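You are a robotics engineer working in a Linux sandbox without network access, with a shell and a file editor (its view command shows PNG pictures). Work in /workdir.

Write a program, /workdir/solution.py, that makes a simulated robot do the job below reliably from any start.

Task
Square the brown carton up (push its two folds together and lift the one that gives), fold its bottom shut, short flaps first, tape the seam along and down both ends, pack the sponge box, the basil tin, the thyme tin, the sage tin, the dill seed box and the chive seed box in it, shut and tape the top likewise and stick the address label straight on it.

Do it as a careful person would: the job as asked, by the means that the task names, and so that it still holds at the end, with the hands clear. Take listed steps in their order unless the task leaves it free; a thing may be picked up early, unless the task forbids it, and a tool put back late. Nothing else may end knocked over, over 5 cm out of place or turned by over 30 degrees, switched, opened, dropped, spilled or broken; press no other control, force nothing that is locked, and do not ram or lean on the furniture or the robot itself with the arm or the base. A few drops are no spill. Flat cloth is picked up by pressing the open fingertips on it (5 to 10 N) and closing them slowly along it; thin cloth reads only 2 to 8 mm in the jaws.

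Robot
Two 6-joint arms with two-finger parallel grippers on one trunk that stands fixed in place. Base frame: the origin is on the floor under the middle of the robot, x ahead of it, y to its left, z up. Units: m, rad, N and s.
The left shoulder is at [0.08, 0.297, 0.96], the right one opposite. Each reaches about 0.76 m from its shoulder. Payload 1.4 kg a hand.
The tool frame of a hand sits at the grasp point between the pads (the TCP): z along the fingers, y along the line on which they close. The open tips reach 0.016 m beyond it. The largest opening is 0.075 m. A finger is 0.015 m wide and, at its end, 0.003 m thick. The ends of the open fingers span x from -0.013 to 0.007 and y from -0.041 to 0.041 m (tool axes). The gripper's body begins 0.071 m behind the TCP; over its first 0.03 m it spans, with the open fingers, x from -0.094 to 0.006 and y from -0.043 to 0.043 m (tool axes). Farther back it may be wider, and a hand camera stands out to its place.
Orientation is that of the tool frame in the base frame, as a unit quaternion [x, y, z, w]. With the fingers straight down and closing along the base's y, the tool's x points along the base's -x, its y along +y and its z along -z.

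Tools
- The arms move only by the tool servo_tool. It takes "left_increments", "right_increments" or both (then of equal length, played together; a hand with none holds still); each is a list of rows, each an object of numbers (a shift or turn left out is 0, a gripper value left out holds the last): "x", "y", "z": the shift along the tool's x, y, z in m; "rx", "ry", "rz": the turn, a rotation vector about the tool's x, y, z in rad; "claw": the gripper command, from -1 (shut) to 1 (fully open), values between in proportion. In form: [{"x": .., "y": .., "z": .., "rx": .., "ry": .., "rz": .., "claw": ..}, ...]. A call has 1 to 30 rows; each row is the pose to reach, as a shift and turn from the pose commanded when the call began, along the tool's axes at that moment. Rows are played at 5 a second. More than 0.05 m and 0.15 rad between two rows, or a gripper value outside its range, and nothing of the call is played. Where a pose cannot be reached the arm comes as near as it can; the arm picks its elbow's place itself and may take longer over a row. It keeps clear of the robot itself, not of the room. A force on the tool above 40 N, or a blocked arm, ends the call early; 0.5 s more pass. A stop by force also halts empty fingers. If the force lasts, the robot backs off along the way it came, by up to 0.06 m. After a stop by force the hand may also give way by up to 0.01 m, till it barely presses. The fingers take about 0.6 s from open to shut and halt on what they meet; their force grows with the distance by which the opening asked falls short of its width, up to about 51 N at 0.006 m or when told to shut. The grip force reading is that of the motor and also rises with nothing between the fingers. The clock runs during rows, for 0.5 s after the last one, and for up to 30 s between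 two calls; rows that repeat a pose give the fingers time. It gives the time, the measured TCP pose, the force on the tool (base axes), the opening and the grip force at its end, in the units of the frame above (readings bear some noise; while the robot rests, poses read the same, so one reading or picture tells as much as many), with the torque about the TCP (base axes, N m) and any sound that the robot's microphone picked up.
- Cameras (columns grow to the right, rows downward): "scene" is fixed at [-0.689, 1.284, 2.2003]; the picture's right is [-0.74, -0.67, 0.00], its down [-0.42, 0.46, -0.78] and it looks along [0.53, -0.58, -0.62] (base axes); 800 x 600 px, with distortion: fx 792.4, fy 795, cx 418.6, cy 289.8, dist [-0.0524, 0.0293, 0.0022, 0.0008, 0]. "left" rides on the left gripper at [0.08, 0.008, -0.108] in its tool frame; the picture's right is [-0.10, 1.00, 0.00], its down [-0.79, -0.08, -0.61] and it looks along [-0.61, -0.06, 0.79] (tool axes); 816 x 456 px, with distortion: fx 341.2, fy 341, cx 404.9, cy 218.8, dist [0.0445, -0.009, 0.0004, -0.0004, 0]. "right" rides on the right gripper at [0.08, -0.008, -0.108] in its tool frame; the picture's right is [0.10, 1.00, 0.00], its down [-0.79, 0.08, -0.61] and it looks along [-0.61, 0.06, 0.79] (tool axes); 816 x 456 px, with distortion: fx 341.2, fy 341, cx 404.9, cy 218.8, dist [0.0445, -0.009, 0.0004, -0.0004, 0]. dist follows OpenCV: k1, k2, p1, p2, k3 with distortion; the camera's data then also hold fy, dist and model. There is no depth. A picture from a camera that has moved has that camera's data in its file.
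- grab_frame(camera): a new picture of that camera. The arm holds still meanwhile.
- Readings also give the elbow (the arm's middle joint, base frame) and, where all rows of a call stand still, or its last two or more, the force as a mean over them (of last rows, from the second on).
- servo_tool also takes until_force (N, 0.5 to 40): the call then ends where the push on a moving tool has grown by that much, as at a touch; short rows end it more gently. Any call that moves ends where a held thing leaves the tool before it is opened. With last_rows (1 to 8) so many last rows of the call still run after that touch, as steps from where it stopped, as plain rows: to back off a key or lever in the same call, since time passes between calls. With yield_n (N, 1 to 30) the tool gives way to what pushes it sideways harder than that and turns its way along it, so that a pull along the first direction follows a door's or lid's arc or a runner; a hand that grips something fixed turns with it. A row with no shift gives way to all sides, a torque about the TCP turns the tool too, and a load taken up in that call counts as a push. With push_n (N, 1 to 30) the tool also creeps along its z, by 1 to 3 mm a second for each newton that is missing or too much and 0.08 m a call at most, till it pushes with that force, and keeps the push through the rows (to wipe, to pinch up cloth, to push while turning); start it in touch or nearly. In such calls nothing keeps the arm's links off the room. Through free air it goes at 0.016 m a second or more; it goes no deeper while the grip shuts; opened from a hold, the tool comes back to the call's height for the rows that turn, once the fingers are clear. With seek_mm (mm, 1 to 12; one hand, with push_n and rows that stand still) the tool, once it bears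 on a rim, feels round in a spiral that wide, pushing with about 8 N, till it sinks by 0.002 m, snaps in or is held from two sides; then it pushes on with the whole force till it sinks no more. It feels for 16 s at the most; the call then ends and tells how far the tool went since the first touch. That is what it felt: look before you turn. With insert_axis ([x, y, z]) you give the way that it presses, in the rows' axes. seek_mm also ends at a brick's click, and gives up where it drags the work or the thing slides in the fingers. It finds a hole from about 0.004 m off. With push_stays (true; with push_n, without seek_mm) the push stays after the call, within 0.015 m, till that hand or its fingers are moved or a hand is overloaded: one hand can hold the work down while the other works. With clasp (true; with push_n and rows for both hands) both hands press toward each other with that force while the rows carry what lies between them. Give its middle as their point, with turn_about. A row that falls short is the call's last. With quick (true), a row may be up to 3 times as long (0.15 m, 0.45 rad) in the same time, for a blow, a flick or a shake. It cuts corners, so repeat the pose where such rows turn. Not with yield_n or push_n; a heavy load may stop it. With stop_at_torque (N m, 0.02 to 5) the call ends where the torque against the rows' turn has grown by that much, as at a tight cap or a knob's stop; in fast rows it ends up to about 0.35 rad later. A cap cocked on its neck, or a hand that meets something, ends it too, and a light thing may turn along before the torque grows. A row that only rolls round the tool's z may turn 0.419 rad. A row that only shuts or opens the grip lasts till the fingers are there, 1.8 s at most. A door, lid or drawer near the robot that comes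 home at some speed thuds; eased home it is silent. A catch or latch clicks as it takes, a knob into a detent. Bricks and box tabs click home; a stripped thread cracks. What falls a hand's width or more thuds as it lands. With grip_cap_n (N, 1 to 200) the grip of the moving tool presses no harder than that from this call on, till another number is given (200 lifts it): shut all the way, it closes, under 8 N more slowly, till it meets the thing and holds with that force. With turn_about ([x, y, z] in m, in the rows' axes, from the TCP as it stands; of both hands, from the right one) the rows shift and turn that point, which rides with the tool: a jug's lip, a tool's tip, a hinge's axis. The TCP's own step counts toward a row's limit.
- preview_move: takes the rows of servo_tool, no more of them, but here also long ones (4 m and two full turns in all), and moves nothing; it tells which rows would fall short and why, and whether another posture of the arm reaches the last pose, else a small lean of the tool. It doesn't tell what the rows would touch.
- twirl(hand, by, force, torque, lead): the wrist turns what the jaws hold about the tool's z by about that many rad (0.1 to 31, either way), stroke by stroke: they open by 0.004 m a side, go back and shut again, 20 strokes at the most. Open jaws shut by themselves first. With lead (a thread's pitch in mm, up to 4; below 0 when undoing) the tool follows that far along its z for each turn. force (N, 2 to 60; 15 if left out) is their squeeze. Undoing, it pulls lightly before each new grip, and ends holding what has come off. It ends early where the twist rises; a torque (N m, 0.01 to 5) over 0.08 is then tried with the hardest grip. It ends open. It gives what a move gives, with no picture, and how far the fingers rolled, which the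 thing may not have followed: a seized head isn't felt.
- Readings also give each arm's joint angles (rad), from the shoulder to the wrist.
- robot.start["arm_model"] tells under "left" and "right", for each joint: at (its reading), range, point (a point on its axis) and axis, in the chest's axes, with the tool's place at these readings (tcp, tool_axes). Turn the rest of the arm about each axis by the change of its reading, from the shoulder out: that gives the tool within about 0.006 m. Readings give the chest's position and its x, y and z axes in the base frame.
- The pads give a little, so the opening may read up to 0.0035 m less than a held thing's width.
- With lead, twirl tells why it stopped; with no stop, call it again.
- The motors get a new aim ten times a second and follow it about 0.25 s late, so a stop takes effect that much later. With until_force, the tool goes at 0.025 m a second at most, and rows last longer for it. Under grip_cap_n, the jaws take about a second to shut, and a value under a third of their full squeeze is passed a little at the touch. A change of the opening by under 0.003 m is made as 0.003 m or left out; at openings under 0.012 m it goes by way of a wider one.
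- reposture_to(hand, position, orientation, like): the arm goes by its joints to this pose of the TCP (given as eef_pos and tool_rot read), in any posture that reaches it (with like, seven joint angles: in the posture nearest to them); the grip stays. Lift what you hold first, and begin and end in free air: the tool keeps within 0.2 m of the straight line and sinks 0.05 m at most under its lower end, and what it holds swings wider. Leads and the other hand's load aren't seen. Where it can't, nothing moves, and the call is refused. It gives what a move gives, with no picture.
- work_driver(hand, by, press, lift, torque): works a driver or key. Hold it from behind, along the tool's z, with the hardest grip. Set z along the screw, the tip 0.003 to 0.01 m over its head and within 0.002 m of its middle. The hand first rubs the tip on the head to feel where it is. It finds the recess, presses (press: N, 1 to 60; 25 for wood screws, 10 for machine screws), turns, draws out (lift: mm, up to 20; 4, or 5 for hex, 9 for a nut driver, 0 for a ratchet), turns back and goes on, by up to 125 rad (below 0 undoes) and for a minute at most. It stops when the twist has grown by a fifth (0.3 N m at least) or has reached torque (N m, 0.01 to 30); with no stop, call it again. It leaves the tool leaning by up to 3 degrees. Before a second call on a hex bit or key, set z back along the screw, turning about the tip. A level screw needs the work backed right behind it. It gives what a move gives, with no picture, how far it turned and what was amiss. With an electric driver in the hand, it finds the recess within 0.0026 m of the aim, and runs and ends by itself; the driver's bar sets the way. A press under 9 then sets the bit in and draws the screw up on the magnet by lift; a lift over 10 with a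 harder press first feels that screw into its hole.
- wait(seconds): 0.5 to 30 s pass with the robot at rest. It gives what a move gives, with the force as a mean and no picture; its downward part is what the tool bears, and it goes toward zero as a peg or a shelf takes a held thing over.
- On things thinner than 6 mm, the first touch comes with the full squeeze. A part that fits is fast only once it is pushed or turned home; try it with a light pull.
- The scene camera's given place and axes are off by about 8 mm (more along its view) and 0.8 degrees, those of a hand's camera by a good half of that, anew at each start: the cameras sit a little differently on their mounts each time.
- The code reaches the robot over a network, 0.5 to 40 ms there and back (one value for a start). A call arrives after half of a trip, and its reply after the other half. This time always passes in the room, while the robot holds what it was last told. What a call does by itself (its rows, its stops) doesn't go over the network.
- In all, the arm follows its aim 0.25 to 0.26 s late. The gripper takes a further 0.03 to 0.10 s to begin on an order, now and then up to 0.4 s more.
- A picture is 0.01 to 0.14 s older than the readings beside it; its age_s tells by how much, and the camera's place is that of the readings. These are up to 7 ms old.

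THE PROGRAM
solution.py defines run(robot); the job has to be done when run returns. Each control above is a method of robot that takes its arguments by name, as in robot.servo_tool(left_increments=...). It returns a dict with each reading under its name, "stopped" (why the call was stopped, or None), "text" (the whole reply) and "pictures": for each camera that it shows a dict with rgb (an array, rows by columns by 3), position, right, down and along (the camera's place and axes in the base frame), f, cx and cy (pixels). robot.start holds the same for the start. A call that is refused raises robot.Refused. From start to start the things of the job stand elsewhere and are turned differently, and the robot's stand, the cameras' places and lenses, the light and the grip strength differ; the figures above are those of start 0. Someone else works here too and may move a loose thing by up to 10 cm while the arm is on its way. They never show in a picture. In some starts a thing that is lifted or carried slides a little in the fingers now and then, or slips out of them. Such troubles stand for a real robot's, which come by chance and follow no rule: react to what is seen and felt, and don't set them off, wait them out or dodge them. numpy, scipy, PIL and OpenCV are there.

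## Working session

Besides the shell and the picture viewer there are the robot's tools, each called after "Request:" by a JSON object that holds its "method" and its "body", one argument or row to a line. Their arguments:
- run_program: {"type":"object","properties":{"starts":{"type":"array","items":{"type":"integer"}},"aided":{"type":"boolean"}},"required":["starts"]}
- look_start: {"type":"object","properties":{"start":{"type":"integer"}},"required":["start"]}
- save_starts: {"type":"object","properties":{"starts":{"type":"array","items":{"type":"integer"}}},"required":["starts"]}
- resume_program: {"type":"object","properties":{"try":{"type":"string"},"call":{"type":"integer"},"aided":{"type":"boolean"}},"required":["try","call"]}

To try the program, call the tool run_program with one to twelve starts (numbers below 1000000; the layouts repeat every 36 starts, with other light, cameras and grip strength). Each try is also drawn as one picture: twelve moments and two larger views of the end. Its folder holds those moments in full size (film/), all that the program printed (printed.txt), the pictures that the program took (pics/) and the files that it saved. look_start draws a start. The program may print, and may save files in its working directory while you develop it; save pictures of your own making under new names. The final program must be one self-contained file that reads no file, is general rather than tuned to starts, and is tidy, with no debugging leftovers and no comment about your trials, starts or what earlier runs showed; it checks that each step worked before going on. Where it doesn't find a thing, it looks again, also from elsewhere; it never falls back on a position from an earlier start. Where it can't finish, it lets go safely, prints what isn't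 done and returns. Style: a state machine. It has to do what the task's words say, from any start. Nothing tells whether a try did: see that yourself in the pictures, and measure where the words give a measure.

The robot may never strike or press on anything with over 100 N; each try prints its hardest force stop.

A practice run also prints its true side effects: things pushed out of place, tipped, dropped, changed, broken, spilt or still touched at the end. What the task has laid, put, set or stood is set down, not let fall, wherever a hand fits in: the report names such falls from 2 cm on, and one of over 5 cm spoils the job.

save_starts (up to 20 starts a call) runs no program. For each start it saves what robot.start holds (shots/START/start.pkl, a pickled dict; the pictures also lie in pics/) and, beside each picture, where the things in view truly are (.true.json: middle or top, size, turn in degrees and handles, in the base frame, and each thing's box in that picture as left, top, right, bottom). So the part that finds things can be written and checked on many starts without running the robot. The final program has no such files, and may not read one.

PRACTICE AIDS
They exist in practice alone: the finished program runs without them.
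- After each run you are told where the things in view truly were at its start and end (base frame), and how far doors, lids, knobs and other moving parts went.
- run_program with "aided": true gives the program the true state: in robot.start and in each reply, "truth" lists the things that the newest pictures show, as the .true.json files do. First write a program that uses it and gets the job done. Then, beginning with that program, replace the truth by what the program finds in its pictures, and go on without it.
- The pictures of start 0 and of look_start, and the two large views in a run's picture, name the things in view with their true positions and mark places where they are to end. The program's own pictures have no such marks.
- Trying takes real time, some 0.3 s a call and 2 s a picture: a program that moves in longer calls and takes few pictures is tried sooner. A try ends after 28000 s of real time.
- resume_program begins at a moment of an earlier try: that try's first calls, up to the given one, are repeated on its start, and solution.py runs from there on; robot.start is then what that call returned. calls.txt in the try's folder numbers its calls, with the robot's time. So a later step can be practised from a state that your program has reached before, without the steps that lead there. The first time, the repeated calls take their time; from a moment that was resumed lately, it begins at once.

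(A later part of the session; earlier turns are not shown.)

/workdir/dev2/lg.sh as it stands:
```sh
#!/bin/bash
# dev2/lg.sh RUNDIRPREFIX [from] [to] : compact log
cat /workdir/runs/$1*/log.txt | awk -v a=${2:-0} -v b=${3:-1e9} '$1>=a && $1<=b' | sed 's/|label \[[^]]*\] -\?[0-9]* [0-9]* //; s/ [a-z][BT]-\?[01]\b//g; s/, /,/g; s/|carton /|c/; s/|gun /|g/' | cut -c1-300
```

```bash
cd /workdir; dev2/lg.sh 091_start16 160 345 | cut -c1-220; echo; dev2/lg.sh 091_start3 1040 1120 | cut -c1-220
```

```text
190.1 look:1091 lW2 |c[0.443,0.11,0.742] -71 0 l[375,163,891]F[-3,-1,2]w75 r[328,-332,965]F[1,0,-1]w75
196.9 look:1091 bW178 lW2 rW2 |c[0.443,0.11,0.742] -71 0 l[375,163,891]F[-1,0,1]w75 r[417,-110,890]F[0,-1,1]w75
201.8 drag:1458 bW178 lW2 |c[0.443,0.11,0.742] -71 0 l[408,178,787]F[0,0,2]w0 r[417,-110,890]F[0,0,1]w75
206.3 drag:1458 bW178 lW2 |c[0.443,0.11,0.742] -71 0 l[407,179,787]F[0,0,1]w0 r[468,7,793]F[-7,-3,0]w0
208.4 drag:1459 bW178 lW2 |c[0.443,0.11,0.742] -71 0 l[405,181,746]F[-3,2,8]w0 r[467,4,749]F[-5,-4,7]w0
211.1 drag:1460 bW178 lW2 |c[0.457,0.129,0.742] -82 0 l[439,208,746]F[-6,0,6]w0 r[459,19,749]F[6,-3,9]w0
212.3 drag:1463 bW178 lW2 |c[0.457,0.129,0.742] -83 0 l[448,209,783]F[4,1,-3]w0 r[448,26,789]F[0,-1,-3]w0
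216.9 look:1091 bW178 lW2 |c[0.457,0.129,0.742] -83 0 l[355,173,891]F[-2,0,1]w75 r[448,26,789]F[0,0,-2]w0
220.6 look:1091 bW178 lW2 |c[0.457,0.129,0.742] -83 0 l[355,173,891]F[-1,0,1]w75 r[387,-83,889]F[2,0,-2]w75
225.4 open_up:1470 lW2 |c[0.457,0.129,0.742] -83 0 l[432,251,791]F[-3,0,2]w0 r[387,-83,889]F[1,0,-2]w75
230.2 open_up:1470 bW178 lW2 |c[0.457,0.129,0.742] -83 0 |g[0.533,-0.273,0.778] -10 0 l[432,250,791]F[-1,-1,1]w0 r[481,-144,800]F[3,1,0]w0
232.8 open_up:1471 bW178 lW2 rW2 |c[0.457,0.129,0.742] -83 0 l[431,252,739]F[1,0,2]w0 r[479,-146,740]F[-4,-1,1]w0
234.0 open_up:1478 bW178 lW2 rW2 |c[0.457,0.129,0.742] -83 0 l[431,244,739]F[-1,1,0]w0 r[478,-138,744]F[0,0,-2]w0
236.3 open_up:1480 bW178 lW2 rW2 |c[0.458,0.13,0.742] -83 0 l[433,236,738]F[-4,4,2]w0 r[478,-127,748]F[-5,-6,0]w0
239.1 break_open:1501 bW178 lW2 rW2 |c[0.459,0.112,0.742] -82 0 l[438,191,758]F[2,0,0]w0 r[475,-70,774]F[1,1,0]w0
242.3 break_open:1506 bW178 lW2 rW2 |c[0.459,0.114,0.742] -83 0 l[433,250,749]F[4,0,-2]w0 r[481,-144,754]F[0,1,-3]w0
243.6 back_off:524 bW178 lW2 rW2 |c[0.459,0.114,0.742] -83 0 l[434,251,787]F[0,1,-2]w0 r[481,-144,754]F[1,0,-1]w0
245.0 back_off:524 bW178 lW2 rW2 |c[0.459,0.114,0.742] -83 0 l[434,251,787]F[0,-1,-3]w0 r[476,-151,791]F[1,1,-1]w0
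250.1 look:1091 bW178 rW2 |c[0.459,0.114,0.742] -83 0 |g[0.533,-0.273,0.778] -10 0 l[355,161,893]F[1,1,0]w74 r[476,-151,791]F[2,2,-2]w0
254.9 look:1091 bW178 lW2 rW2 |c[0.459,0.114,0.742] -83 0 l[354,161,892]F[0,0,0]w74 r[404,-89,890]F[3,-1,-1]w75
257.0 look:1091 bW178 lW2 |c[0.459,0.114,0.742] -83 0 l[385,172,888]F[-3,0,2]w74 r[404,-89,890]F[3,0,-2]w75
258.5 look:1091 bW178 lW2 |c[0.459,0.114,0.742] -83 0 l[385,172,888]F[-2,-1,2]w74 r[407,-104,890]F[-4,2,1]w75
263.5 drag:1458 bW178 lW2 |c[0.459,0.114,0.742] -83 0 l[440,189,790]F[-6,0,2]w0 r[407,-104,890]F[-2,2,1]w75
266.6 drag:1458 bW178 lW2 |c[0.459,0.114,0.742] -83 0 l[440,189,790]F[-3,0,0]w0 r[461,11,793]F[-8,-4,0]w0
268.7 drag:1459 bW178 lW2 |c[0.459,0.114,0.742] -83 0 l[437,193,746]F[-2,0,7]w0 r[458,5,749]F[-6,-3,7]w0
270.8 drag:1460 bW178 lW2 |c[0.461,0.127,0.742] -85 0 l[445,209,746]F[-4,-2,4]w0 r[452,20,749]F[5,-3,8]w0
271.9 drag:1463 bW178 lW2 |c[0.46,0.128,0.742] -86 0 l[448,208,786]F[6,0,-2]w0 r[447,27,787]F[1,0,-2]w0
277.0 look:1091 bW178 lW2 |c[0.46,0.128,0.742] -86 0 l[356,173,890]F[1,2,0]w75 r[448,27,788]F[1,0,-1]w0
280.7 look:1091 bW178 lW2 |c[0.46,0.128,0.742] -86 0 l[356,173,890]F[0,2,0]w75 r[387,-82,890]F[3,-1,-2]w75
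286.5 open_up:1470 lW2 |c[0.46,0.128,0.742] -86 0 l[444,252,791]F[-2,0,0]w0 r[387,-82,890]F[2,0,-1]w75
291.4 open_up:1470 bW178 lW2 |c[0.46,0.128,0.742] -86 0 l[444,252,791]F[0,-1,0]w0 r[470,-145,798]F[-1,-1,0]w0
294.0 open_up:1471 bW178 lW2 rW2 |c[0.46,0.128,0.742] -86 0 l[439,253,738]F[-2,-1,2]w0 r[468,-148,739]F[-1,0,2]w0
295.1 open_up:1478 bW178 lW2 rW2 |c[0.46,0.128,0.742] -86 0 l[438,251,738]F[-1,5,7]w0 r[468,-141,741]F[4,1,-1]w0
297.5 open_up:1480 bW178 lW2 rW2 |c[0.46,0.136,0.742] -86 0 l[439,243,738]F[-4,9,7]w0 r[468,-122,749]F[4,-4,0]w0
300.2 break_open:1501 bW178 lW2 rW2 |c[0.461,0.108,0.742] -85 0 l[441,190,755]F[2,0,-1]w0 r[468,-72,775]F[0,0,-2]w0
303.4 break_open:1506 bW178 lW2 rW2 |c[0.461,0.115,0.742] -86 0 l[440,248,750]F[1,0,-3]w0 r[470,-144,756]F[4,1,-1]w0
304.8 back_off:524 bW178 lW2 rW2 |c[0.461,0.115,0.742] -86 0 l[439,248,788]F[-2,0,-2]w0 r[470,-144,756]F[4,1,-2]w0
306.1 back_off:524 bW178 lW2 rW2 |c[0.461,0.115,0.742] -86 0 l[439,248,788]F[1,0,-2]w0 r[464,-150,791]F[1,1,-2]w0
311.3 look:1091 bW178 rW2 |c[0.461,0.115,0.742] -86 0 |g[0.533,-0.273,0.778] -10 0 l[358,164,890]F[2,0,-2]w75 r[464,-150,792]F[4,1,-1]w0
316.5 look:1091 bW178 lW2 rW2 |c[0.461,0.115,0.742] -86 0 l[358,164,890]F[1,-1,-3]w75 r[398,-89,891]F[2,0,2]w75
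318.6 look:1091 bW178 lW2 |c[0.461,0.115,0.742] -86 0 l[386,176,889]F[0,0,-1]w75 r[398,-89,891]F[0,-1,1]w75
320.1 look:1091 bW178 lW2 |c[0.461,0.115,0.742] -86 0 l[386,176,889]F[0,-1,-1]w75 r[399,-102,892]F[1,1,1]w75
326.0 open_up:1470 lW2 |c[0.461,0.115,0.742] -86 0 l[443,238,792]F[0,0,0]w0 r[399,-102,891]F[1,0,1]w75
330.6 open_up:1470 bW178 lW2 rW2 |c[0.461,0.115,0.742] -86 0 |g[0.533,-0.273,0.778] -10 0 l[443,238,792]F[0,0,0]w0 r[472,-159,798]F[0,0,0]w0
333.2 open_up:1471 bW178 lW2 rW2 |c[0.461,0.115,0.742] -86 0 l[441,241,739]F[0,0,2]w0 r[468,-161,739]F[0,0,2]w0
334.3 open_up:1478 bW178 lW2 rW2 |c[0.461,0.115,0.742] -86 0 l[440,238,738]F[3,4,5]w0 r[469,-152,745]F[1,0,-2]w0
336.7 open_up:1480 bW178 lW2 rW2 |c[0.461,0.125,0.742] -86 0 l[441,231,738]F[-4,10,7]w0 r[469,-133,749]F[1,-4,-1]w0
339.4 break_open:1501 bW178 lW2 rW2 |c[0.463,0.095,0.742] -86 0 l[445,177,756]F[1,0,1]w0 r[469,-85,774]F[3,1,-1]w0
342.6 break_open:1506 bW178 lW2 rW2 |c[0.463,0.101,0.742] -86 0 l[442,235,749]F[0,-1,-3]w0 r[470,-158,754]F[3,2,-2]w0
344.0 back_off:524 bW178 lW2 rW2 |c[0.463,0.101,0.742] -86 0 |g[0.533,-0.273,0.778] -10 0 l[435,245,785]F[1,0,-2]w0 r[470,-158,754]F[1,0,-2]w0

1045.1 look:1091 bT4 bW93 lW87 rB90 rW87 |c[0.532,0.062,0.792] -121 90 l[391,237,969]F[-2,-3,2]w74 r[312,63,974]F[1,-1,0]w75
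1046.7 look:1091 bT4 bW93 lW87 rB90 rW87 |c[0.532,0.062,0.792] -121 90 l[391,237,969]F[-2,-2,1]w74 r[312,63,974]F[0,-1,0]w75
1052.6 shove:1416 bT4 bW93 lB90 lW87 |c[0.532,0.062,0.792] -121 90 l[533,218,844]F[10,1,0]w0 r[312,63,974]F[0,0,0]w75
1059.4 shove:1416 bT4 lB90 lW87 rB90 rW87 |c[0.532,0.062,0.792] -121 90 l[535,218,846]F[6,0,-1]w0 r[391,-23,846]F[0,1,0]w0
1061.5 shove:1417 bT4 lB90 lW87 rB90 rW87 |c[0.535,0.062,0.792] -121 90 l[522,198,821]F[-10,3,0]w0 r[408,-1,824]F[-4,-7,2]w0
1067.0 shove:1418 bT4 lB90 lW87 rB90 rW87 |c[0.526,-0.032,0.792] -86 90 l[419,72,820]F[5,0,-1]w0 r[458,-153,826]F[-3,-2,2]w0
1068.5 shove:1421 bT4 lB90 lW87 rB90 rW87 |c[0.526,-0.032,0.792] -86 90 l[414,96,846]F[2,-1,-2]w0 r[465,-180,847]F[0,1,-3]w0
1073.4 look:1091 bT4 bW93 rB90 rW87 |c[0.529,-0.039,0.792] -87 90 l[357,91,972]F[2,0,-2]w75 r[466,-182,847]F[3,1,-3]w0
1079.7 look:1091 bT4 bW93 lW87 rW87 |c[0.529,-0.038,0.792] -87 90 |g[0.366,-0.348,0.778] 55 0 l[357,91,972]F[2,0,-1]w75 r[377,-184,970]F[-2,1,-2]w75
1083.8 spread:1541 bT4 bW93 lW87 rW87 |c[0.529,-0.038,0.792] -87 90 l[397,-46,941]F[-5,2,0]w0 r[377,-184,970]F[0,0,-1]w75
1092.3 spread:1541 bT4 bW93 lW87 rW87 |c[0.529,-0.038,0.792] -87 90 l[397,-46,941]F[-3,2,1]w0 r[516,-37,953]F[-7,-2,-2]w0
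1093.8 spread:1542 bB90 bT4 bW93 lW87 |c[0.529,-0.038,0.792] -87 90 l[397,-46,902]F[0,0,2]w0 r[513,-37,915]F[0,0,2]w0
1096.9 spread:1543 bB90 bW93 fT-8 lW87 |c[0.529,-0.038,0.792] -87 90 l[381,-47,898]F[7,0,0]w0 r[533,-35,912]F[-7,-2,2]w0
1099.1 spread:1544 bT4 bW93 lW87 rW87 |c[0.529,-0.038,0.792] -87 90 l[396,-46,936]F[0,-1,-2]w0 r[518,-36,950]F[0,0,-2]w0
1104.6 look:1091 bT4 bW93 lW87 rW87 |c[0.529,-0.038,0.792] -87 90 l[378,90,973]F[1,0,-2]w75 r[518,-36,951]F[1,0,-2]w0
1114.2 look:1091 bT4 bW93 lW87 rW87 |c[0.529,-0.038,0.792] -87 90 l[379,90,974]F[1,1,-1]w75 r[382,-186,972]F[-3,1,0]w75
1118.5 shove:1416 bT4 bW93 lB90 lW87 |c[0.529,-0.038,0.792] -87 90 l[444,96,848]F[-3,2,1]w0 r[382,-186,972]F[-2,1,0]w75
```

```bash
cd /workdir; cat src/h_job.py | sed -n 330,540p
```

```text
    def tape(self):
        rig, bench = self.rig, self.bench
        if bench.carton.flaps.min() > rad(80):
            return State.TURN if bench.carton.lie is Lie.BOTTOM_UP else State.RETURN_GUN
        if apart(bench.gun, self.parking)[1] > rad(20):
            self.move_gun(self.parking)
        B = self.settle((48, 56, 64), [astride(), on_corner()], held=TAPING)
        G = self.take_gun(TAPING_HOLD)
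        rig.follow(RIGHT, bearing(raised(G, 0.06), self.hold), speed=0.08)
        rig.travel(RIGHT, bearing(B @ on_seam(-0.16, 0.03), self.hold), speed=0.15)
        self.reach(B, astride(0.09), 0.055)
        self.hold = self.eyes.find_hold(self.hold)
        rig.loads[RIGHT] = carried(inv(self.hold), GUN_SHAPE)
        self.lay_tape(B)
        rig.travel(LEFT, REST[LEFT])
        self.park_gun()
        self.eyes.find_carton()
        return State.TAPE

    def lay_tape(self, B):
        """Roll the tape up one short wall, along the seam and down the other, then cut it."""
        rig, lead = self.rig, np.zeros(3)

        def gun(along, height, lean=0, push=NO_FORCE):
            command = bearing(B @ on_seam(along, height, lean), self.hold, B[:3, :3] @ push)
            return {RIGHT: shifted(command, B[:3, :3] @ (lead * (push == 0)))}

        def roll(along, height, lean=0, push=NO_FORCE, speed=0.04):
            """The tape holds the soft arm back, so the command leads by as much as the roller is seen to lag."""
            for _ in range(4):
                rig.move(gun(along, height, lean, push), speed=speed, turn=0.3, dwell=1)
                miss = vec(0, along, height + 0.003) - apply(inv(B) @ rig.at(RIGHT) @ inv(self.hold), ROLLER)
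                if push.any():
                    miss *= (push == 0) * (0, 1, 1)
                if norm(miss) < 0.004:
                    return
                lead[:] = np.clip(lead + 0.8 * miss, -0.025, 0.025)

        def left(touch):
            return self.commands(B, touch)

        roll(-0.16, -0.055, speed=0.08)
        self.work(B, astride(0.06), astride(0.01), astride(force=-20 * Z), speed=0.05, dwell=2)
        self.expect(flaps=rad([90] * 4))
        rig.move(gun(-0.14, -0.06), gun(-0.125, -0.06, 0, 6.5 * Y) | left(astride(force=-20 * Z - 4 * Y)), speed=0.04, dwell=2)
        roll(-0.125, -0.012, 0, 6.5 * Y, speed=0.03)
        rig.move(gun(-0.128, -0.006) | left(astride(force=-20 * Z)), speed=0.04)
        roll(-0.128, 0.017)
        roll(-0.104, 0.017)
        lead[2] = 0
        rig.move(gun(-0.102, 0.0115, 0, -7 * Z), speed=0.04, dwell=1)
        roll(-0.055, 0.0115, 0, -7 * Z, speed=0.03)
        self.work(B, astride(0.06), speed=0.06)
        rig.travel(LEFT, left(on_corner(0.025))[LEFT], 0)
        self.work(B, on_corner(force=2), on_corner(force=20), speed=0.06, dwell=2)
        rig.move(gun(0.03, 0.0115, 26, -7 * Z), speed=0.05, turn=0.3)
        roll(0.102, 0.0115, 52, -7 * Z, speed=0.05)
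        rig.move(gun(0.108, 0.014, 52), speed=0.04)
        roll(0.13, 0.013, 52)
        roll(0.13, -0.008, 52)
        lead[1] = 0
        rig.move(gun(0.125, -0.012, 52, -5.5 * Y), speed=0.04, dwell=1)
        rig.move(gun(0.125, -0.04, 52, -5.5 * Y), speed=0.03, dwell=1)
        rig.move(gun(0.125, -0.06, 52, -5.5 * Y), speed=0.03, dwell=1)
        for lean in (40, 33):
            rig.move(gun(0.125, -0.06, lean, -5.5 * Y), speed=0.04, turn=0.25, dwell=2)
        lead[:] = 0
        rig.move(gun(0.135, -0.06, 36), gun(0.155, -0.04, 40), speed=0.05)
        self.work(B, on_corner(force=2), speed=0.05, dwell=1)
        rig.move(gun(0.15, 0.035, 45) | left(on_corner(0.04)), gun(0.03, 0.045, 26), gun(-0.08, 0.05), speed=0.09)

    def return_gun(self):
        distance, angle = apart(self.bench.gun, self.bench.station)
        if distance < 0.02 and angle < rad(12):
            return State.LABEL
        self.move_gun(self.bench.station)
        return State.RETURN_GUN

    # ---- turning over and packing

    def turn(self):
        carton = self.bench.carton
        if carton.lie is Lie.UPRIGHT:
            return State.PACK
        if carton.lie is Lie.BOTTOM_UP:
            self.settle((-8, 0, 8), TURNING, beyond=0.05)
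            self.swing(FIRST_QUARTER, Lie.ON_SIDE)
        else:
            self.swing(SECOND_QUARTER, Lie.UPRIGHT)
        return State.TURN

    def swing(self, way, lie):
        """Lift the carton on an off-centre axle, so that it swings, and roll it on to a quarter turn."""
        carton, (start, top, *roll) = self.bench.carton, np.array(way)
        C = carton.place
        self.reach(C, on_axle(*start, gap=0.02))
        try:
            self.work(C, on_axle(*start, force=8), speed=0.05, dwell=1)
            self.work(C, *(on_axle(*start + (top - start) * t, force=8) for t in (0.35, 0.7, 1)), speed=0.04, turn=0.3, dwell=2)
            self.work(C, *(on_axle(*stop, force=8) for stop in roll), speed=0.04, dwell=2)
            self.work(C, on_axle(*roll[-1], gap=0.02), speed=0.05)
        finally:
            self.eyes.find_carton(Carton(C @ pose(X * roll[-1][0]), lie, carton.opening), carton)

    def pack(self):
        waiting = [ware for ware in WARES if ware not in self.packed]
        if not waiting:
            return State.FOLD_SHORT
        if not self.packed:
            if self.bench.carton.flaps[::2].max() > rad(1.5):
                self.spread(self.settle(FOLDING_YAWS, FOLDING))
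            self.settle((-35, -20, -5), PACKING)
            self.rig.travel(RIGHT, REST[RIGHT])
        self.stow(waiting[0], self.pick(waiting[0]))
        self.eyes.find_carton()
        return State.PACK

    def pick(self, ware):
        """Take a ware by its top with the left hand; gives the hand's lean."""
        rig, opening, ideal = self.rig, min(JAW, ware.size[1] + 0.022), packing_lean(ware.along)
        ways = grid(rad(np.arange(0, 360, 45 if ware.round else 180)), ideal + rad((-25, -15, -8, 0, 8)))
        for _ in range(3):
            place = self.bench.wares[ware.name]

            def worth(way):
                q, margin = inverse(LEFT, place @ pose(R=Rz(way[0])) @ on_ware(ware, way[1]))
                room = rig.clearance(LEFT, q, opening, ('table', 'tray', ware.name))
                return 3 * min(margin, 0.15) + 40 * min(room, 0.012) - 0.02 * abs(q[5]) - 0.3 * abs(way[1] - ideal)

            turn, lean = max(ways, key=worth)
            grasp = pose(R=Rz(turn)) @ on_ware(ware, lean)
            rig.travel(LEFT, raised(place @ grasp, 0.06), opening)
            if apart(self.eyes.find_ware(ware), place)[0] < 0.015:
                break
        T = self.bench.wares[ware.name] @ grasp
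        rig.follow(LEFT, raised(T, 0.035), T, speed=0.06, dwell=1)
        rig.grip(LEFT, 0, force=15)
        if abs(rig.width(LEFT) - ware.size[1]) > 0.005:
            rig.grip(LEFT, opening)
            raise Trouble(f'the hand missed the {ware.name}')
        rig.loads[LEFT] = balls(inv(grasp)[:3, 3], ware.size[2] / 2 + 0.005)
        rig.follow(LEFT, raised(T, 0.06))
        self.bench.forget(ware.name)
        return lean

    def stow(self, ware, lean):
        rig, floor = self.rig, raised(self.bench.carton.place, 0.008)
        boxes, held = shaft(floor) + rig.around(('carton', 'table')), inv(on_ware(ware, lean))

        def fitted(across, along, height, room, hold):
            T = floor @ in_carton(ware, lean, across, along, height)
            T = rig.eased(LEFT, T, held[:3, 3], boxes, ware.size[1] + 0.006, room, hold)
            thing = inv(floor) @ T @ held
            return raised(T, height + abs(thing[2, :3]) @ ware.size / 2 - thing[2, 3])

        over = 0.006 + max(other.base + other.size[2] for other in self.packed or [ware])
        way = [fitted(0, 0.023, height, 0.012, 0.3) for height in (0.19, 0.14, 0.11, over + 0.015)]
        down = [fitted(ware.across, ware.along, over, 0.005, 1), fitted(ware.across, ware.along, ware.base + 0.003, 0.005, 2)]
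        rig.travel(LEFT, way[0])
        try:
            rig.follow(LEFT, *way[1:], speed=0.08)
            rig.follow(LEFT, *down, speed=0.04, dwell=1)
            rig.loads[LEFT] = NO_LOAD
            rig.grip(LEFT, ware.size[1] + 0.008)
            self.packed.append(ware)
            rig.follow(LEFT, raised(down[-1], max(0.03, over - ware.base)), way[-1], speed=0.05)
            if ware is WARES[0]:
                rig.grip(LEFT, 0)
                rig.follow(LEFT, *(rig.eased(LEFT, floor @ T, FINGERTIP, boxes, 0.0, 0.005, 2) for T in MAKING_ROOM), speed=0.04)
        finally:
            rig.loads[LEFT] = NO_LOAD
            rig.follow(LEFT, *way[2::-1])

    # ---- labelling

    def label(self):
        rig = self.rig
        B = self.settle((-10, 0, 10), LABELLING)
        L = self.eyes.find_label()
        if L is None:
            return State.DONE
        rig.travel(RIGHT, L @ on_label(-0.03, 0.06), 0.024)
        rig.follow(RIGHT, L @ on_label(-0.03, 0.004), L @ on_label(), speed=0.04, dwell=1)
        rig.follow(RIGHT, L @ on_label(0.003, 0.009), speed=0.02, dwell=2, opening={RIGHT: 0.01})
        rig.follow(RIGHT, L @ on_label(0.005, 0.012), speed=0.02, dwell=1)
        rig.grip(RIGHT, 0, force=20)
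        rig.follow(RIGHT, L @ on_label(0.008, 0.035), L @ on_label(0.02, 0.07), L @ on_label(0.02, 0.15), speed=0.04)
        self.lay_label(B)
        return State.LABEL

    def lay_label(self, B):
        """Set the hanging end down, lay the rest after it, and hold it down while the jaws let go."""
        rig = self.rig
        self.reach(B, smoothing(0.13, 0.06))
        rig.follow(RIGHT, B @ unrolling(52, 0.065), speed=0.1)
        rig.follow(RIGHT, B @ unrolling(52, 0.035), speed=0.06, dwell=3)
        B = B @ self.eyes.find_hanging_label(B)
        rig.follow(RIGHT, B @ unrolling(52, 0.02), *(B @ unrolling(slope) for slope in (52, 42, 30, 20, 10, 2)), speed=0.035, dwell=1)
        self.dab(B, np.linspace(0.048, -0.005, 5))
        rig.follow(RIGHT, B @ unrolling(2, 0.004), opening={RIGHT: 0.01}, dwell=3)
        rig.follow(RIGHT, B @ pose(-0.04 * Y) @ unrolling(2, 0.004), speed=0.03)
        rig.follow(RIGHT, B @ pose(-0.1 * Y) @ unrolling(2, 0.04))
        self.dab(B, np.linspace(-0.005, -0.05, 5))
        self.work(B, smoothing(-0.05, 0.05), speed=0.06)

    def dab(self, B, places):
        """Press the label down at these places along it; a stroke would drag the carton."""
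        for before, along in zip(np.r_[places[0], places], places):
            self.work(B, smoothing(before, 0.008), smoothing(along, 0.008), smoothing(along, force=3.5), speed=0.06, dwell=2)
```

```bash
cd /workdir; cat dev2/x10.py; for s in 0 3 18; do echo $s; dev2/lg.sh 090_start$s | grep -v look | cut -c1-160 | sed -n 6,40p; done
```

```text
def quick(robot):
    start=which(robot); g=DevRig(robot); b=Bench(g); job=Job(g,b,TruthEyes(g,b)); e=pickle.load(open(f'/workdir/dev2/err{start}.pkl','rb')); g.calibrate([e[h] for h in HANDS]); furnish(job,start); return job,start
def folds(angle,force,p,gap=0.0,height=0.0):
    rl,rh,ll,lh=p
    stop=vec(-0.01,0.112+gap,lh); fold=vec(-0.01,-0.11-gap-0.152*np.cos(angle),rh+max(0.152*np.sin(angle-rad(2)),0))
    push,seat=unit(stop-fold)*force,-Z*(2+force/5)*(height==0)*(lh<0.002)
    return {LEFT:(fingertip(stop+Z*height,leaning(LEFT,ll,-0.15)),seat-push),RIGHT:(fingertip(fold+Z*height,leaning(RIGHT,rl,-0.15)),push)}
def run(robot):
    job,start=quick(robot); g=job.rig; b=job.bench
    g.travel(RIGHT,REST[RIGHT]); tube=job.eyes.find_carton(); goal=job.site(tube,(-10,0,10),SQUARING); job.drag(goal)
    print('dragged off',(apply(inv(goal),b.carton.place[:3,3])*1e3).round(),round(deg(apart(goal,b.carton.place)[1])))
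    def now():
        t=g.truth; c=t['brown carton']; return standing_at(*c['centre'][:2],wrap(rad(c['yaw']+90),np.pi)),t['brown carton left wall']['now'],c['tilt']
    rng=np.random.default_rng(start); out=[]
    P=grid((0.15,0.3,0.45),(0.0045,0.0065,0.0085),(0.3,0.55),(0.001,)); P=np.r_[rng.permutation(P),rng.permutation(P)]
    C0=now()[0]; job.reach(C0,folds(0,0,P[0],0.012,0.05)); tip=lambda h: apply(g.at(h),FINGERTIP); off=None; bad=0
    for p in P:
        try:
            C,o,_=now(); e=apply(inv(C0),C[:3,3])[1]
            if abs(e)>0.03: print('walked',len(out)); break
            job.work(C,folds(0,0,p,0.012,0.02),speed=0.1); C=C@pose(-Y*np.clip(e,-0.004,0.004))
            t=folds(0,0,(p[0],0.0,p[2],p[3]),0.012); job.work(C,{h:(T,-Z*3) for h,(T,f) in t.items()},speed=0.04,dwell=2)
            off=tip(RIGHT)[2]-TABLE-0.003*np.sin(p[0]); offl=tip(LEFT)[2]-TABLE-0.003*np.sin(p[2]); q=p+(0,off,0,0)
            job.work(C,folds(0,0,q,0.004),speed=0.03,dwell=1); q[1]+=0.7*(p[1]+off-(tip(RIGHT)[2]-TABLE))
            job.work(C,folds(0,0,q,-0.003),folds(0,3,q,-0.003),speed=0.02,dwell=1); h=tip(RIGHT)[2]-TABLE-off; r=[]; way=[folds(0,3,q,-0.003),folds(0,7,q),folds(rad(3),11,q)]
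            job.work(C,*way[1:],speed=0.03)
            for F in (14,18,22,26):
                way.append(folds(rad(6),F,q)); job.work(C,way[-1],speed=0.03,dwell=3); r.append(now()[1])
                if r[-1]>5 or norm(tip(LEFT)-tip(RIGHT))<0.335: break
            over=len(r)<4 and r[-1]<=5; out.append((*p,o,-1 if over else (14,18,22,26)[len(r)-1] if r[-1]>5 else 99,r,h,off,offl,tip(LEFT)[2]-TABLE-offl))
            job.work(C,*way[::-1],folds(0,0,q,0.012),speed=0.05)
        except Trouble as e:
            out.append((*p,0,-2,str(e)[:40],0,0,0,0)); bad+=1
            for h in HANDS: g.back_off(h)
            if bad>4: break
        pickle.dump(out,open('out.pkl','wb'))
    for h in HANDS: g.back_off(h)
    g.travel(LEFT,pose((0.3,0.3,1.15),Ry(-1.3)@DOWN)); g.picture(LEFT)
0
25.4 drag:1462 bW178 lW2 |c[0.49,0.006,0.742] -101 0 l[502,77,785]F[-4,0,-2]w0 r[472,-101,790]F[3,0,-3]w0
40.7 run:1999 lW2 rW2 |c[0.49,0.006,0.742] -101 0 l[502,126,793]F[-2,1,2]w0 r[402,-207,890]F[1,0,0]w75
45.5 run:1999 bW178 lW2 rW2 |c[0.49,0.006,0.742] -101 0 l[502,127,793]F[-2,0,1]w0 r[428,-260,798]F[0,1,2]w0
46.5 run:2004 bW178 lW2 rW2 |c[0.49,0.006,0.742] -101 0 l[504,127,763]F[2,0,2]w0 r[429,-261,768]F[-3,0,2]w0
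48.2 run:2005 bW178 lW2 rW2 |c[0.49,0.006,0.742] -101 0 l[503,130,739]F[0,0,2]w0 r[425,-262,739]F[1,0,1]w0
49.6 run:2007 bW178 lW2 rW2 |c[0.49,0.006,0.742] -101 0 l[503,123,740]F[-5,2,2]w0 r[430,-253,745]F[1,-1,-2]w0
51.3 run:2008 bW178 lW2 rW2 |c[0.491,0.008,0.742] -101 0 l[500,116,738]F[4,3,1]w0 r[432,-246,747]F[-1,-4,1]w0
52.8 run:2009 bW178 lW2 rW2 |c[0.492,0.01,0.743] -101 0 l[499,116,739]F[0,9,1]w0 r[433,-242,750]F[-8,-9,1]w0
54.6 run:2011 bW174 lW6 rW6 |c[0.493,0.01,0.742] -100 0 l[498,115,739]F[6,12,-2]w0 r[436,-241,757]F[1,-12,-2]w0
57.1 run:2014 bW178 lW2 rW2 |c[0.491,0.009,0.742] -101 0 l[503,130,740]F[-3,1,0]w0 r[426,-260,745]F[4,0,-2]w0
58.1 run:2004 bW178 lW2 rW2 |c[0.491,0.009,0.742] -101 0 l[504,133,759]F[-4,1,-2]w0 r[430,-258,767]F[3,1,-3]w0
59.9 run:2005 bW178 lW2 rW2 |c[0.491,0.009,0.742] -101 0 l[504,132,740]F[-6,2,2]w0 r[426,-264,739]F[0,0,2]w0
61.2 run:2007 bW178 lW2 rW2 |c[0.491,0.009,0.742] -101 0 l[503,124,740]F[-5,2,1]w0 r[429,-256,745]F[2,0,-4]w0
63.0 run:2008 bW178 lW2 rW2 |c[0.492,0.008,0.742] -101 0 l[501,116,739]F[5,2,0]w0 r[431,-246,747]F[3,-4,0]w0
64.5 run:2009 bW178 lW2 rW2 |c[0.493,0.009,0.742] -101 0 l[501,115,740]F[4,10,0]w0 r[433,-243,750]F[-4,-10,-3]w0
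66.2 run:2011 bW174 lW6 rW6 |c[0.493,0.009,0.742] -101 0 l[500,114,740]F[5,11,-1]w0 r[435,-242,758]F[-2,-12,-2]w0
69.0 run:2014 bW178 lW2 rW2 |c[0.492,0.009,0.742] -101 0 l[502,130,738]F[6,-1,-2]w0 r[430,-260,746]F[-6,0,2]w0
70.1 run:2004 bW178 lW2 rW2 |c[0.492,0.009,0.742] -101 0 l[506,135,762]F[-6,0,1]w0 r[430,-258,764]F[0,-1,-3]w0
71.8 run:2005 bW178 lW2 rW2 |c[0.492,0.009,0.742] -101 0 l[504,133,739]F[-5,1,1]w0 r[427,-263,739]F[0,0,1]w0
73.0 run:2007 bW178 lW2 rW2 |c[0.492,0.009,0.742] -101 0 l[504,126,738]F[2,0,0]w0 r[430,-254,743]F[0,-1,-2]w0
74.7 run:2008 bW178 lW2 rW2 |c[0.492,0.01,0.742] -101 0 l[502,117,738]F[5,3,0]w0 r[432,-246,747]F[-1,-2,0]w0
76.3 run:2009 bW178 lW2 rW2 |c[0.493,0.012,0.743] -101 0 l[501,117,739]F[-1,10,-1]w0 r[437,-241,751]F[-2,-9,-3]w0
78.0 run:2011 bW173 lW7 rW7 |c[0.493,0.012,0.742] -101 0 l[501,116,740]F[-3,13,0]w0 r[437,-239,760]F[3,-12,-2]w0
80.7 run:2014 bW178 lW2 rW2 |c[0.493,0.01,0.742] -101 0 l[505,132,738]F[6,0,-1]w0 r[429,-259,746]F[5,1,-3]w0
81.9 run:2004 bW178 lW2 rW2 |c[0.493,0.01,0.742] -101 0 l[507,135,759]F[-3,1,0]w0 r[430,-259,764]F[2,1,0]w0
83.7 run:2005 bW178 lW2 rW2 |c[0.493,0.01,0.742] -101 0 l[506,134,740]F[-6,2,1]w0 r[427,-264,738]F[-4,1,1]w0
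85.0 run:2007 bW178 lW2 rW2 |c[0.493,0.01,0.742] -101 0 l[504,125,740]F[-3,0,1]w0 r[432,-255,741]F[-2,-1,0]w0
86.7 run:2008 bW178 lW2 rW2 |c[0.494,0.008,0.742] -101 0 l[503,116,740]F[-6,5,1]w0 r[433,-246,742]F[2,-3,-2]w0
88.2 run:2009 bW178 lW2 rW2 |c[0.495,0.009,0.743] -101 1 l[503,115,740]F[-4,10,0]w0 r[435,-243,746]F[-2,-10,-1]w0
90.0 run:2011 bW178 lW2 rW2 |c[0.495,0.009,0.745] -101 2 l[502,114,740]F[-4,13,0]w0 r[435,-242,755]F[-1,-12,-2]w0
91.7 run:2011 bW178 lW2 rW2 |c[0.496,0.009,0.746] -101 2 l[501,112,740]F[-2,17,1]w0 r[438,-241,756]F[-8,-15,2]w0
93.5 run:2011 bW178 lW2 rW2 |c[0.496,0.009,0.746] -101 2 l[501,111,741]F[1,20,2]w0 r[437,-239,757]F[0,-20,-1]w0
95.2 run:2011 bW178 lW2 rW2 |c[0.496,0.009,0.746] -101 2 l[500,109,741]F[-2,26,3]w0 r[437,-238,759]F[-8,-22,1]w0
99.0 run:2014 bW178 lW2 rW2 |c[0.494,0.009,0.742] -101 0 l[504,131,739]F[-4,1,-1]w0 r[430,-260,742]F[0,0,-1]w0
100.1 run:2004 bW178 lW2 rW2 |c[0.494,0.009,0.742] -101 0 l[506,133,759]F[-3,0,-2]w0 r[433,-257,764]F[-2,0,-2]w0
3
28.8 drag:1462 bW178 lW2 |c[0.496,0.058,0.742] -98 0 l[487,137,786]F[-5,1,0]w0 r[455,-44,789]F[1,0,-3]w0
39.9 run:1999 bW178 lW2 rW2 |c[0.496,0.058,0.742] -98 0 l[502,182,791]F[-8,0,1]w0 r[385,-147,891]F[2,-2,-2]w75
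43.1 run:1999 bW178 lW2 rW2 |c[0.496,0.058,0.742] -98 0 |g[0.495,-0.319,0.778] 4 0 l[503,182,791]F[-5,0,2]w0 r[447,-212,797]F[-4,1,0]w0
44.2 run:2004 bW178 lW2 rW2 |c[0.496,0.058,0.742] -98 0 |g[0.495,-0.319,0.778] 4 0 l[504,182,763]F[0,0,2]w0 r[447,-210,768]F[0,-1,2]w0
46.0 run:2005 bW178 lW2 rW2 |c[0.496,0.058,0.742] -98 0 |g[0.495,-0.319,0.778] 4 0 l[502,187,739]F[-1,0,1]w0 r[442,-213,737]F[2,0,1]w0
47.4 run:2007 bW178 lW2 rW2 |c[0.496,0.058,0.742] -98 0 |g[0.495,-0.319,0.778] 4 0 l[502,178,740]F[1,-1,2]w0 r[449,-206,743]F[-3,0,1]w0
49.3 run:2008 bW178 lW2 rW2 |c[0.492,0.06,0.742] -97 0 l[500,168,737]F[-5,2,0]w0 r[451,-197,743]F[-5,-4,0]w0
51.0 run:2009 bW178 lW2 rW2 |c[0.492,0.063,0.744] -96 1 l[499,169,738]F[5,9,-1]w0 r[454,-192,750]F[-4,-10,2]w0
52.8 run:2011 bW174 lW6 rW6 |c[0.492,0.063,0.742] -96 0 l[498,169,738]F[-3,10,1]w0 r[454,-190,757]F[3,-10,0]w0
55.5 run:2014 bW178 lW2 rW2 |c[0.492,0.062,0.742] -97 0 |g[0.495,-0.319,0.778] 4 0 l[503,185,739]F[-6,0,1]w0 r[446,-210,742]F[5,0,-2]w0
56.7 run:2004 bW178 lW2 rW2 |c[0.492,0.062,0.742] -97 0 |g[0.495,-0.319,0.778] 4 0 l[494,186,759]F[0,1,-1]w0 r[450,-208,765]F[-5,0,1]w0
58.5 run:2005 bW178 lW2 rW2 |c[0.492,0.062,0.742] -97 0 |g[0.495,-0.319,0.778] 4 0 l[496,184,741]F[0,1,1]w0 r[442,-213,737]F[2,-1,5]w0
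59.9 run:2007 bW178 lW2 rW2 |c[0.492,0.062,0.742] -97 0 |g[0.495,-0.319,0.778] 4 0 l[495,178,740]F[0,0,1]w0 r[449,-204,739]F[-3,-2,2]w0
61.7 run:2008 bW178 lW2 rW2 |c[0.494,0.06,0.742] -96 0 l[493,170,739]F[-6,4,1]w0 r[451,-197,741]F[-5,-5,1]w0
63.3 run:2009 bW178 lW2 rW2 |c[0.495,0.061,0.744] -96 1 |g[0.495,-0.319,0.778] 4 0 l[493,168,739]F[-7,10,1]w0 r[455,-194,747]F[-7,-11,1]w0
65.1 run:2011 bW178 lW2 rW2 |c[0.495,0.061,0.746] -96 2 |g[0.495,-0.319,0.778] 4 0 l[492,167,739]F[-2,12,-1]w0 r[456,-192,755]F[-4,-12,-1]w0
66.9 run:2011 bW178 lW2 rW2 |c[0.495,0.061,0.746] -96 2 |g[0.495,-0.319,0.778] 4 0 l[492,166,739]F[3,17,0]w0 r[455,-190,757]F[-2,-16,0]w0
68.7 run:2011 bW172 lW8 rW8 |c[0.495,0.062,0.742] -96 0 |g[0.495,-0.319,0.778] 4 0 l[491,165,739]F[9,19,-1]w0 r[456,-188,758]F[-6,-20,1]w0
72.3 run:2014 bW178 lW2 rW2 |c[0.493,0.061,0.742] -97 0 |g[0.495,-0.319,0.778] 4 0 l[497,185,738]F[-2,0,0]w0 r[446,-210,741]F[4,0,-2]w0
73.5 run:2004 bW178 lW2 rW2 |c[0.493,0.061,0.742] -97 0 |g[0.495,-0.319,0.778] 4 0 l[499,186,762]F[-1,0,0]w0 r[450,-209,770]F[-5,0,1]w0
75.2 run:2005 bW178 lW2 rW2 |c[0.493,0.061,0.742] -97 0 |g[0.495,-0.319,0.778] 4 0 l[497,186,739]F[-5,0,2]w0 r[443,-216,738]F[3,0,0]w0
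76.7 run:2007 bW178 lW2 rW2 |c[0.493,0.061,0.742] -97 0 |g[0.495,-0.319,0.778] 4 0 l[495,177,737]F[1,1,0]w0 r[452,-205,745]F[-4,-1,1]w0
78.5 run:2008 bW178 lW2 rW2 |c[0.492,0.062,0.742] -96 0 l[496,171,738]F[0,2,0]w0 r[452,-195,746]F[1,-3,1]w0
80.1 run:2009 bW178 lW2 rW2 |c[0.49,0.047,0.742] -95 0 l[490,146,752]F[-6,0,2]w0 r[457,-166,763]F[0,0,2]w0
81.9 run:2011 bW178 lW2 rW2 |c[0.49,0.047,0.742] -95 0 l[484,137,756]F[6,0,-2]w0 r[458,-159,778]F[-4,2,1]w0
84.7 run:2014 bW178 lW2 rW2 |c[0.49,0.045,0.745] -96 2 |g[0.495,-0.319,0.778] 4 0 l[499,184,739]F[-4,0,0]w0 r[449,-211,745]F[4,0,-2]w0
85.7 run:2004 bW178 lW2 rW2 |c[0.49,0.046,0.742] -96 0 |g[0.495,-0.319,0.778] 4 0 l[493,169,761]F[8,-1,-2]w0 r[451,-226,768]F[-5,0,1]w0
87.4 run:2005 bW178 lW2 rW2 |c[0.49,0.046,0.742] -96 0 |g[0.495,-0.319,0.778] 4 0 l[491,175,740]F[-2,0,2]w0 r[447,-223,739]F[4,0,-2]w0
88.6 run:2007 bW178 lW2 rW2 |c[0.49,0.046,0.742] -96 0 |g[0.495,-0.319,0.778] 4 0 l[492,168,741]F[-5,2,1]w0 r[452,-215,746]F[1,0,1]w0
90.4 run:2008 bW178 lW2 rW2 |c[0.489,0.05,0.743] -95 1 |g[0.495,-0.319,0.778] 4 0 l[492,159,741]F[-3,4,1]w0 r[455,-208,744]F[1,-3,1]w0
92.0 run:2009 bW178 lW2 rW2 |c[0.487,0.052,0.742] -95 0 |g[0.495,-0.319,0.778] 4 0 l[491,158,738]F[5,10,1]w0 r[456,-203,748]F[-7,-9,1]w0
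93.8 run:2011 bW178 lW2 rW2 |c[0.484,0.028,0.742] -95 0 l[485,118,754]F[-4,1,2]w0 r[461,-164,772]F[-3,-1,0]w0
96.6 run:2014 bW178 lW2 rW2 |c[0.484,0.023,0.746] -95 2 |g[0.495,-0.319,0.778] 4 0 l[492,174,739]F[6,-1,-2]w0 r[452,-219,745]F[5,1,-2]w0
98.0 back_off:521 bW178 rW2 |c[0.484,0.023,0.746] -95 2 |g[0.495,-0.319,0.778] 4 0 l[491,200,766]F[-4,-1,0]w0 r[451,-219,745]F[5,0,1]w0
99.4 back_off:521 bW178 rW2 |c[0.484,0.023,0.746] -95 2 |g[0.495,-0.319,0.778] 4 0 l[491,199,803]F[-3,0,-2]w0 r[451,-219,745]F[4,-1,0]w0
18
27.4 drag:1462 bW178 lW2 |c[0.374,0.04,0.742] -95 0 l[371,119,785]F[1,0,-2]w0 r[340,-62,790]F[-1,0,-1]w0
40.9 run:1999 lW2 rW2 |c[0.374,0.04,0.742] -95 0 l[374,164,792]F[-3,0,0]w0 r[269,-164,889]F[1,-1,3]w75
45.4 run:1999 bW178 lW2 rW2 |c[0.374,0.04,0.742] -95 0 |g[0.391,-0.353,0.778] 9 0 l[375,164,792]F[-3,1,1]w0 r[340,-231,799]F[2,0,-1]w0
46.5 run:2004 bW178 lW2 rW2 |c[0.374,0.04,0.742] -95 0 |g[0.391,-0.353,0.778] 9 0 l[375,164,762]F[0,1,2]w0 r[339,-231,769]F[-1,0,2]w0
48.3 run:2005 bW178 lW2 rW2 |c[0.374,0.04,0.742] -95 0 |g[0.391,-0.353,0.778] 9 0 l[374,167,739]F[0,0,1]w0 r[337,-234,741]F[0,-4,11]w0
49.7 run:2007 bW178 lW2 rW2 |c[0.374,0.04,0.742] -95 0 l[372,158,740]F[-4,2,1]w0 r[342,-224,748]F[-3,1,1]w0
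51.5 run:2008 bW178 lW2 rW2 |c[0.375,0.042,0.742] -95 0 l[372,151,739]F[-2,4,1]w0 r[342,-216,749]F[-3,-2,0]w0
53.0 run:2009 bW176 lW4 rW4 |c[0.376,0.042,0.742] -95 0 l[374,149,741]F[1,9,0]w0 r[342,-214,754]F[1,-8,-2]w0
54.8 run:2011 bW173 lW7 rW7 |c[0.376,0.042,0.742] -95 0 l[374,148,741]F[4,13,-2]w0 r[343,-213,763]F[-4,-12,1]w0
57.3 run:2014 bW178 lW2 rW2 |c[0.375,0.042,0.742] -95 0 |g[0.391,-0.353,0.778] 9 0 l[374,165,739]F[3,-2,-2]w0 r[340,-232,749]F[-3,0,1]w0
58.4 run:2004 bW178 lW2 rW2 |c[0.375,0.042,0.742] -95 0 |g[0.391,-0.353,0.778] 9 0 l[376,168,761]F[-4,-2,1]w0 r[340,-230,764]F[-1,-1,-3]w0
60.2 run:2005 bW178 lW2 rW2 |c[0.375,0.042,0.742] -95 0 |g[0.391,-0.353,0.778] 9 0 l[375,168,739]F[1,1,3]w0 r[338,-234,741]F[2,-4,10]w0
61.5 run:2007 bW178 lW2 rW2 |c[0.375,0.042,0.742] -95 0 l[375,165,739]F[1,6,7]w0 r[342,-226,743]F[0,-1,-2]w0
63.3 run:2008 bW178 lW2 rW2 |c[0.375,0.043,0.742] -95 0 l[374,152,740]F[-2,4,2]w0 r[343,-215,746]F[2,-2,-1]w0
64.9 run:2009 bW178 lW2 rW2 |c[0.375,0.044,0.743] -94 1 l[374,151,740]F[1,9,0]w0 r[345,-212,750]F[-2,-8,-1]w0
66.6 run:2011 bW178 lW2 rW2 |c[0.376,0.045,0.745] -94 2 l[374,151,740]F[-2,13,0]w0 r[345,-211,757]F[0,-12,-3]w0
68.3 run:2011 bW173 lW7 rW7 |c[0.376,0.045,0.742] -94 0 l[374,149,741]F[1,17,0]w0 r[345,-210,759]F[-1,-17,-2]w0
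71.3 run:2014 bW178 lW2 rW2 |c[0.375,0.044,0.742] -95 0 |g[0.391,-0.353,0.778] 9 0 l[375,166,739]F[-3,-1,2]w0 r[340,-231,745]F[0,0,-3]w0
72.5 run:2004 bW178 lW2 rW2 |c[0.375,0.044,0.742] -95 0 |g[0.391,-0.353,0.778] 9 0 l[376,169,759]F[3,-1,-2]w0 r[341,-228,764]F[-2,0,1]w0
74.3 run:2005 bW178 lW2 rW2 |c[0.375,0.044,0.742] -95 0 |g[0.391,-0.353,0.778] 9 0 l[374,168,739]F[-3,1,1]w0 r[338,-234,741]F[0,-4,12]w0
75.7 run:2007 bW178 lW2 rW2 |c[0.375,0.044,0.742] -95 0 l[373,159,739]F[-4,2,2]w0 r[341,-226,744]F[-1,-1,0]w0
77.5 run:2008 bW178 lW2 rW2 |c[0.376,0.042,0.742] -95 0 l[374,151,739]F[-3,3,1]w0 r[341,-216,745]F[-1,-3,0]w0
79.1 run:2009 bW178 lW2 rW2 |c[0.377,0.043,0.743] -95 1 l[374,149,739]F[0,10,0]w0 r[342,-214,750]F[-3,-9,0]w0
80.8 run:2011 bW178 lW2 rW2 |c[0.377,0.043,0.745] -95 2 l[375,148,740]F[4,13,-2]w0 r[344,-213,758]F[-4,-12,0]w0
82.6 run:2011 bW178 lW2 rW2 |c[0.378,0.043,0.746] -95 2 l[376,147,741]F[-1,17,0]w0 r[344,-212,759]F[-1,-17,0]w0
84.4 run:2011 bW173 lW7 rW7 |c[0.378,0.043,0.742] -95 0 l[375,146,741]F[5,20,0]w0 r[344,-210,760]F[1,-20,0]w0
87.7 run:2014 bW178 lW2 rW2 |c[0.377,0.043,0.742] -95 0 |g[0.391,-0.353,0.778] 9 0 l[374,166,739]F[-1,1,0]w0 r[341,-232,745]F[-1,0,1]w0
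88.7 run:2004 bW178 lW2 rW2 |c[0.377,0.043,0.742] -95 0 |g[0.391,-0.353,0.778] 9 0 l[377,167,760]F[0,-1,-2]w0 r[343,-229,767]F[0,0,-2]w0
90.4 run:2005 bW178 lW2 rW2 |c[0.377,0.043,0.742] -95 0 |g[0.391,-0.353,0.778] 9 0 l[376,167,739]F[0,0,1]w0 r[339,-235,741]F[-1,-1,10]w0
91.8 run:2007 bW178 lW2 rW2 |c[0.377,0.043,0.742] -95 0 l[376,159,740]F[1,1,1]w0 r[344,-225,748]F[-3,-1,1]w0
93.5 run:2008 bW178 lW2 rW2 |c[0.377,0.042,0.742] -95 0 l[376,150,740]F[-2,5,0]w0 r[345,-217,749]F[-3,-3,0]w0
95.0 run:2009 bW178 lW2 rW2 |c[0.378,0.042,0.742] -95 0 l[376,149,740]F[2,8,0]w0 r[346,-214,753]F[2,-10,-2]w0
96.8 run:2011 bW178 lW2 rW2 |c[0.375,0.024,0.742] -94 0 l[374,113,755]F[-1,0,1]w0 r[349,-178,776]F[3,-1,-2]w0
99.2 run:2014 bW178 lW2 rW2 |c[0.375,0.022,0.746] -94 2 |g[0.391,-0.353,0.778] 9 0 l[377,163,738]F[4,-2,0]w0 r[343,-229,749]F[0,1,-1]w0
100.1 run:2004 bW178 lW2 rW2 |c[0.375,0.022,0.742] -94 0 |g[0.391,-0.353,0.778] 9 0 l[372,146,759]F[1,0,-2]w0 r[345,-252,765]F[0,1,-2]w0
```

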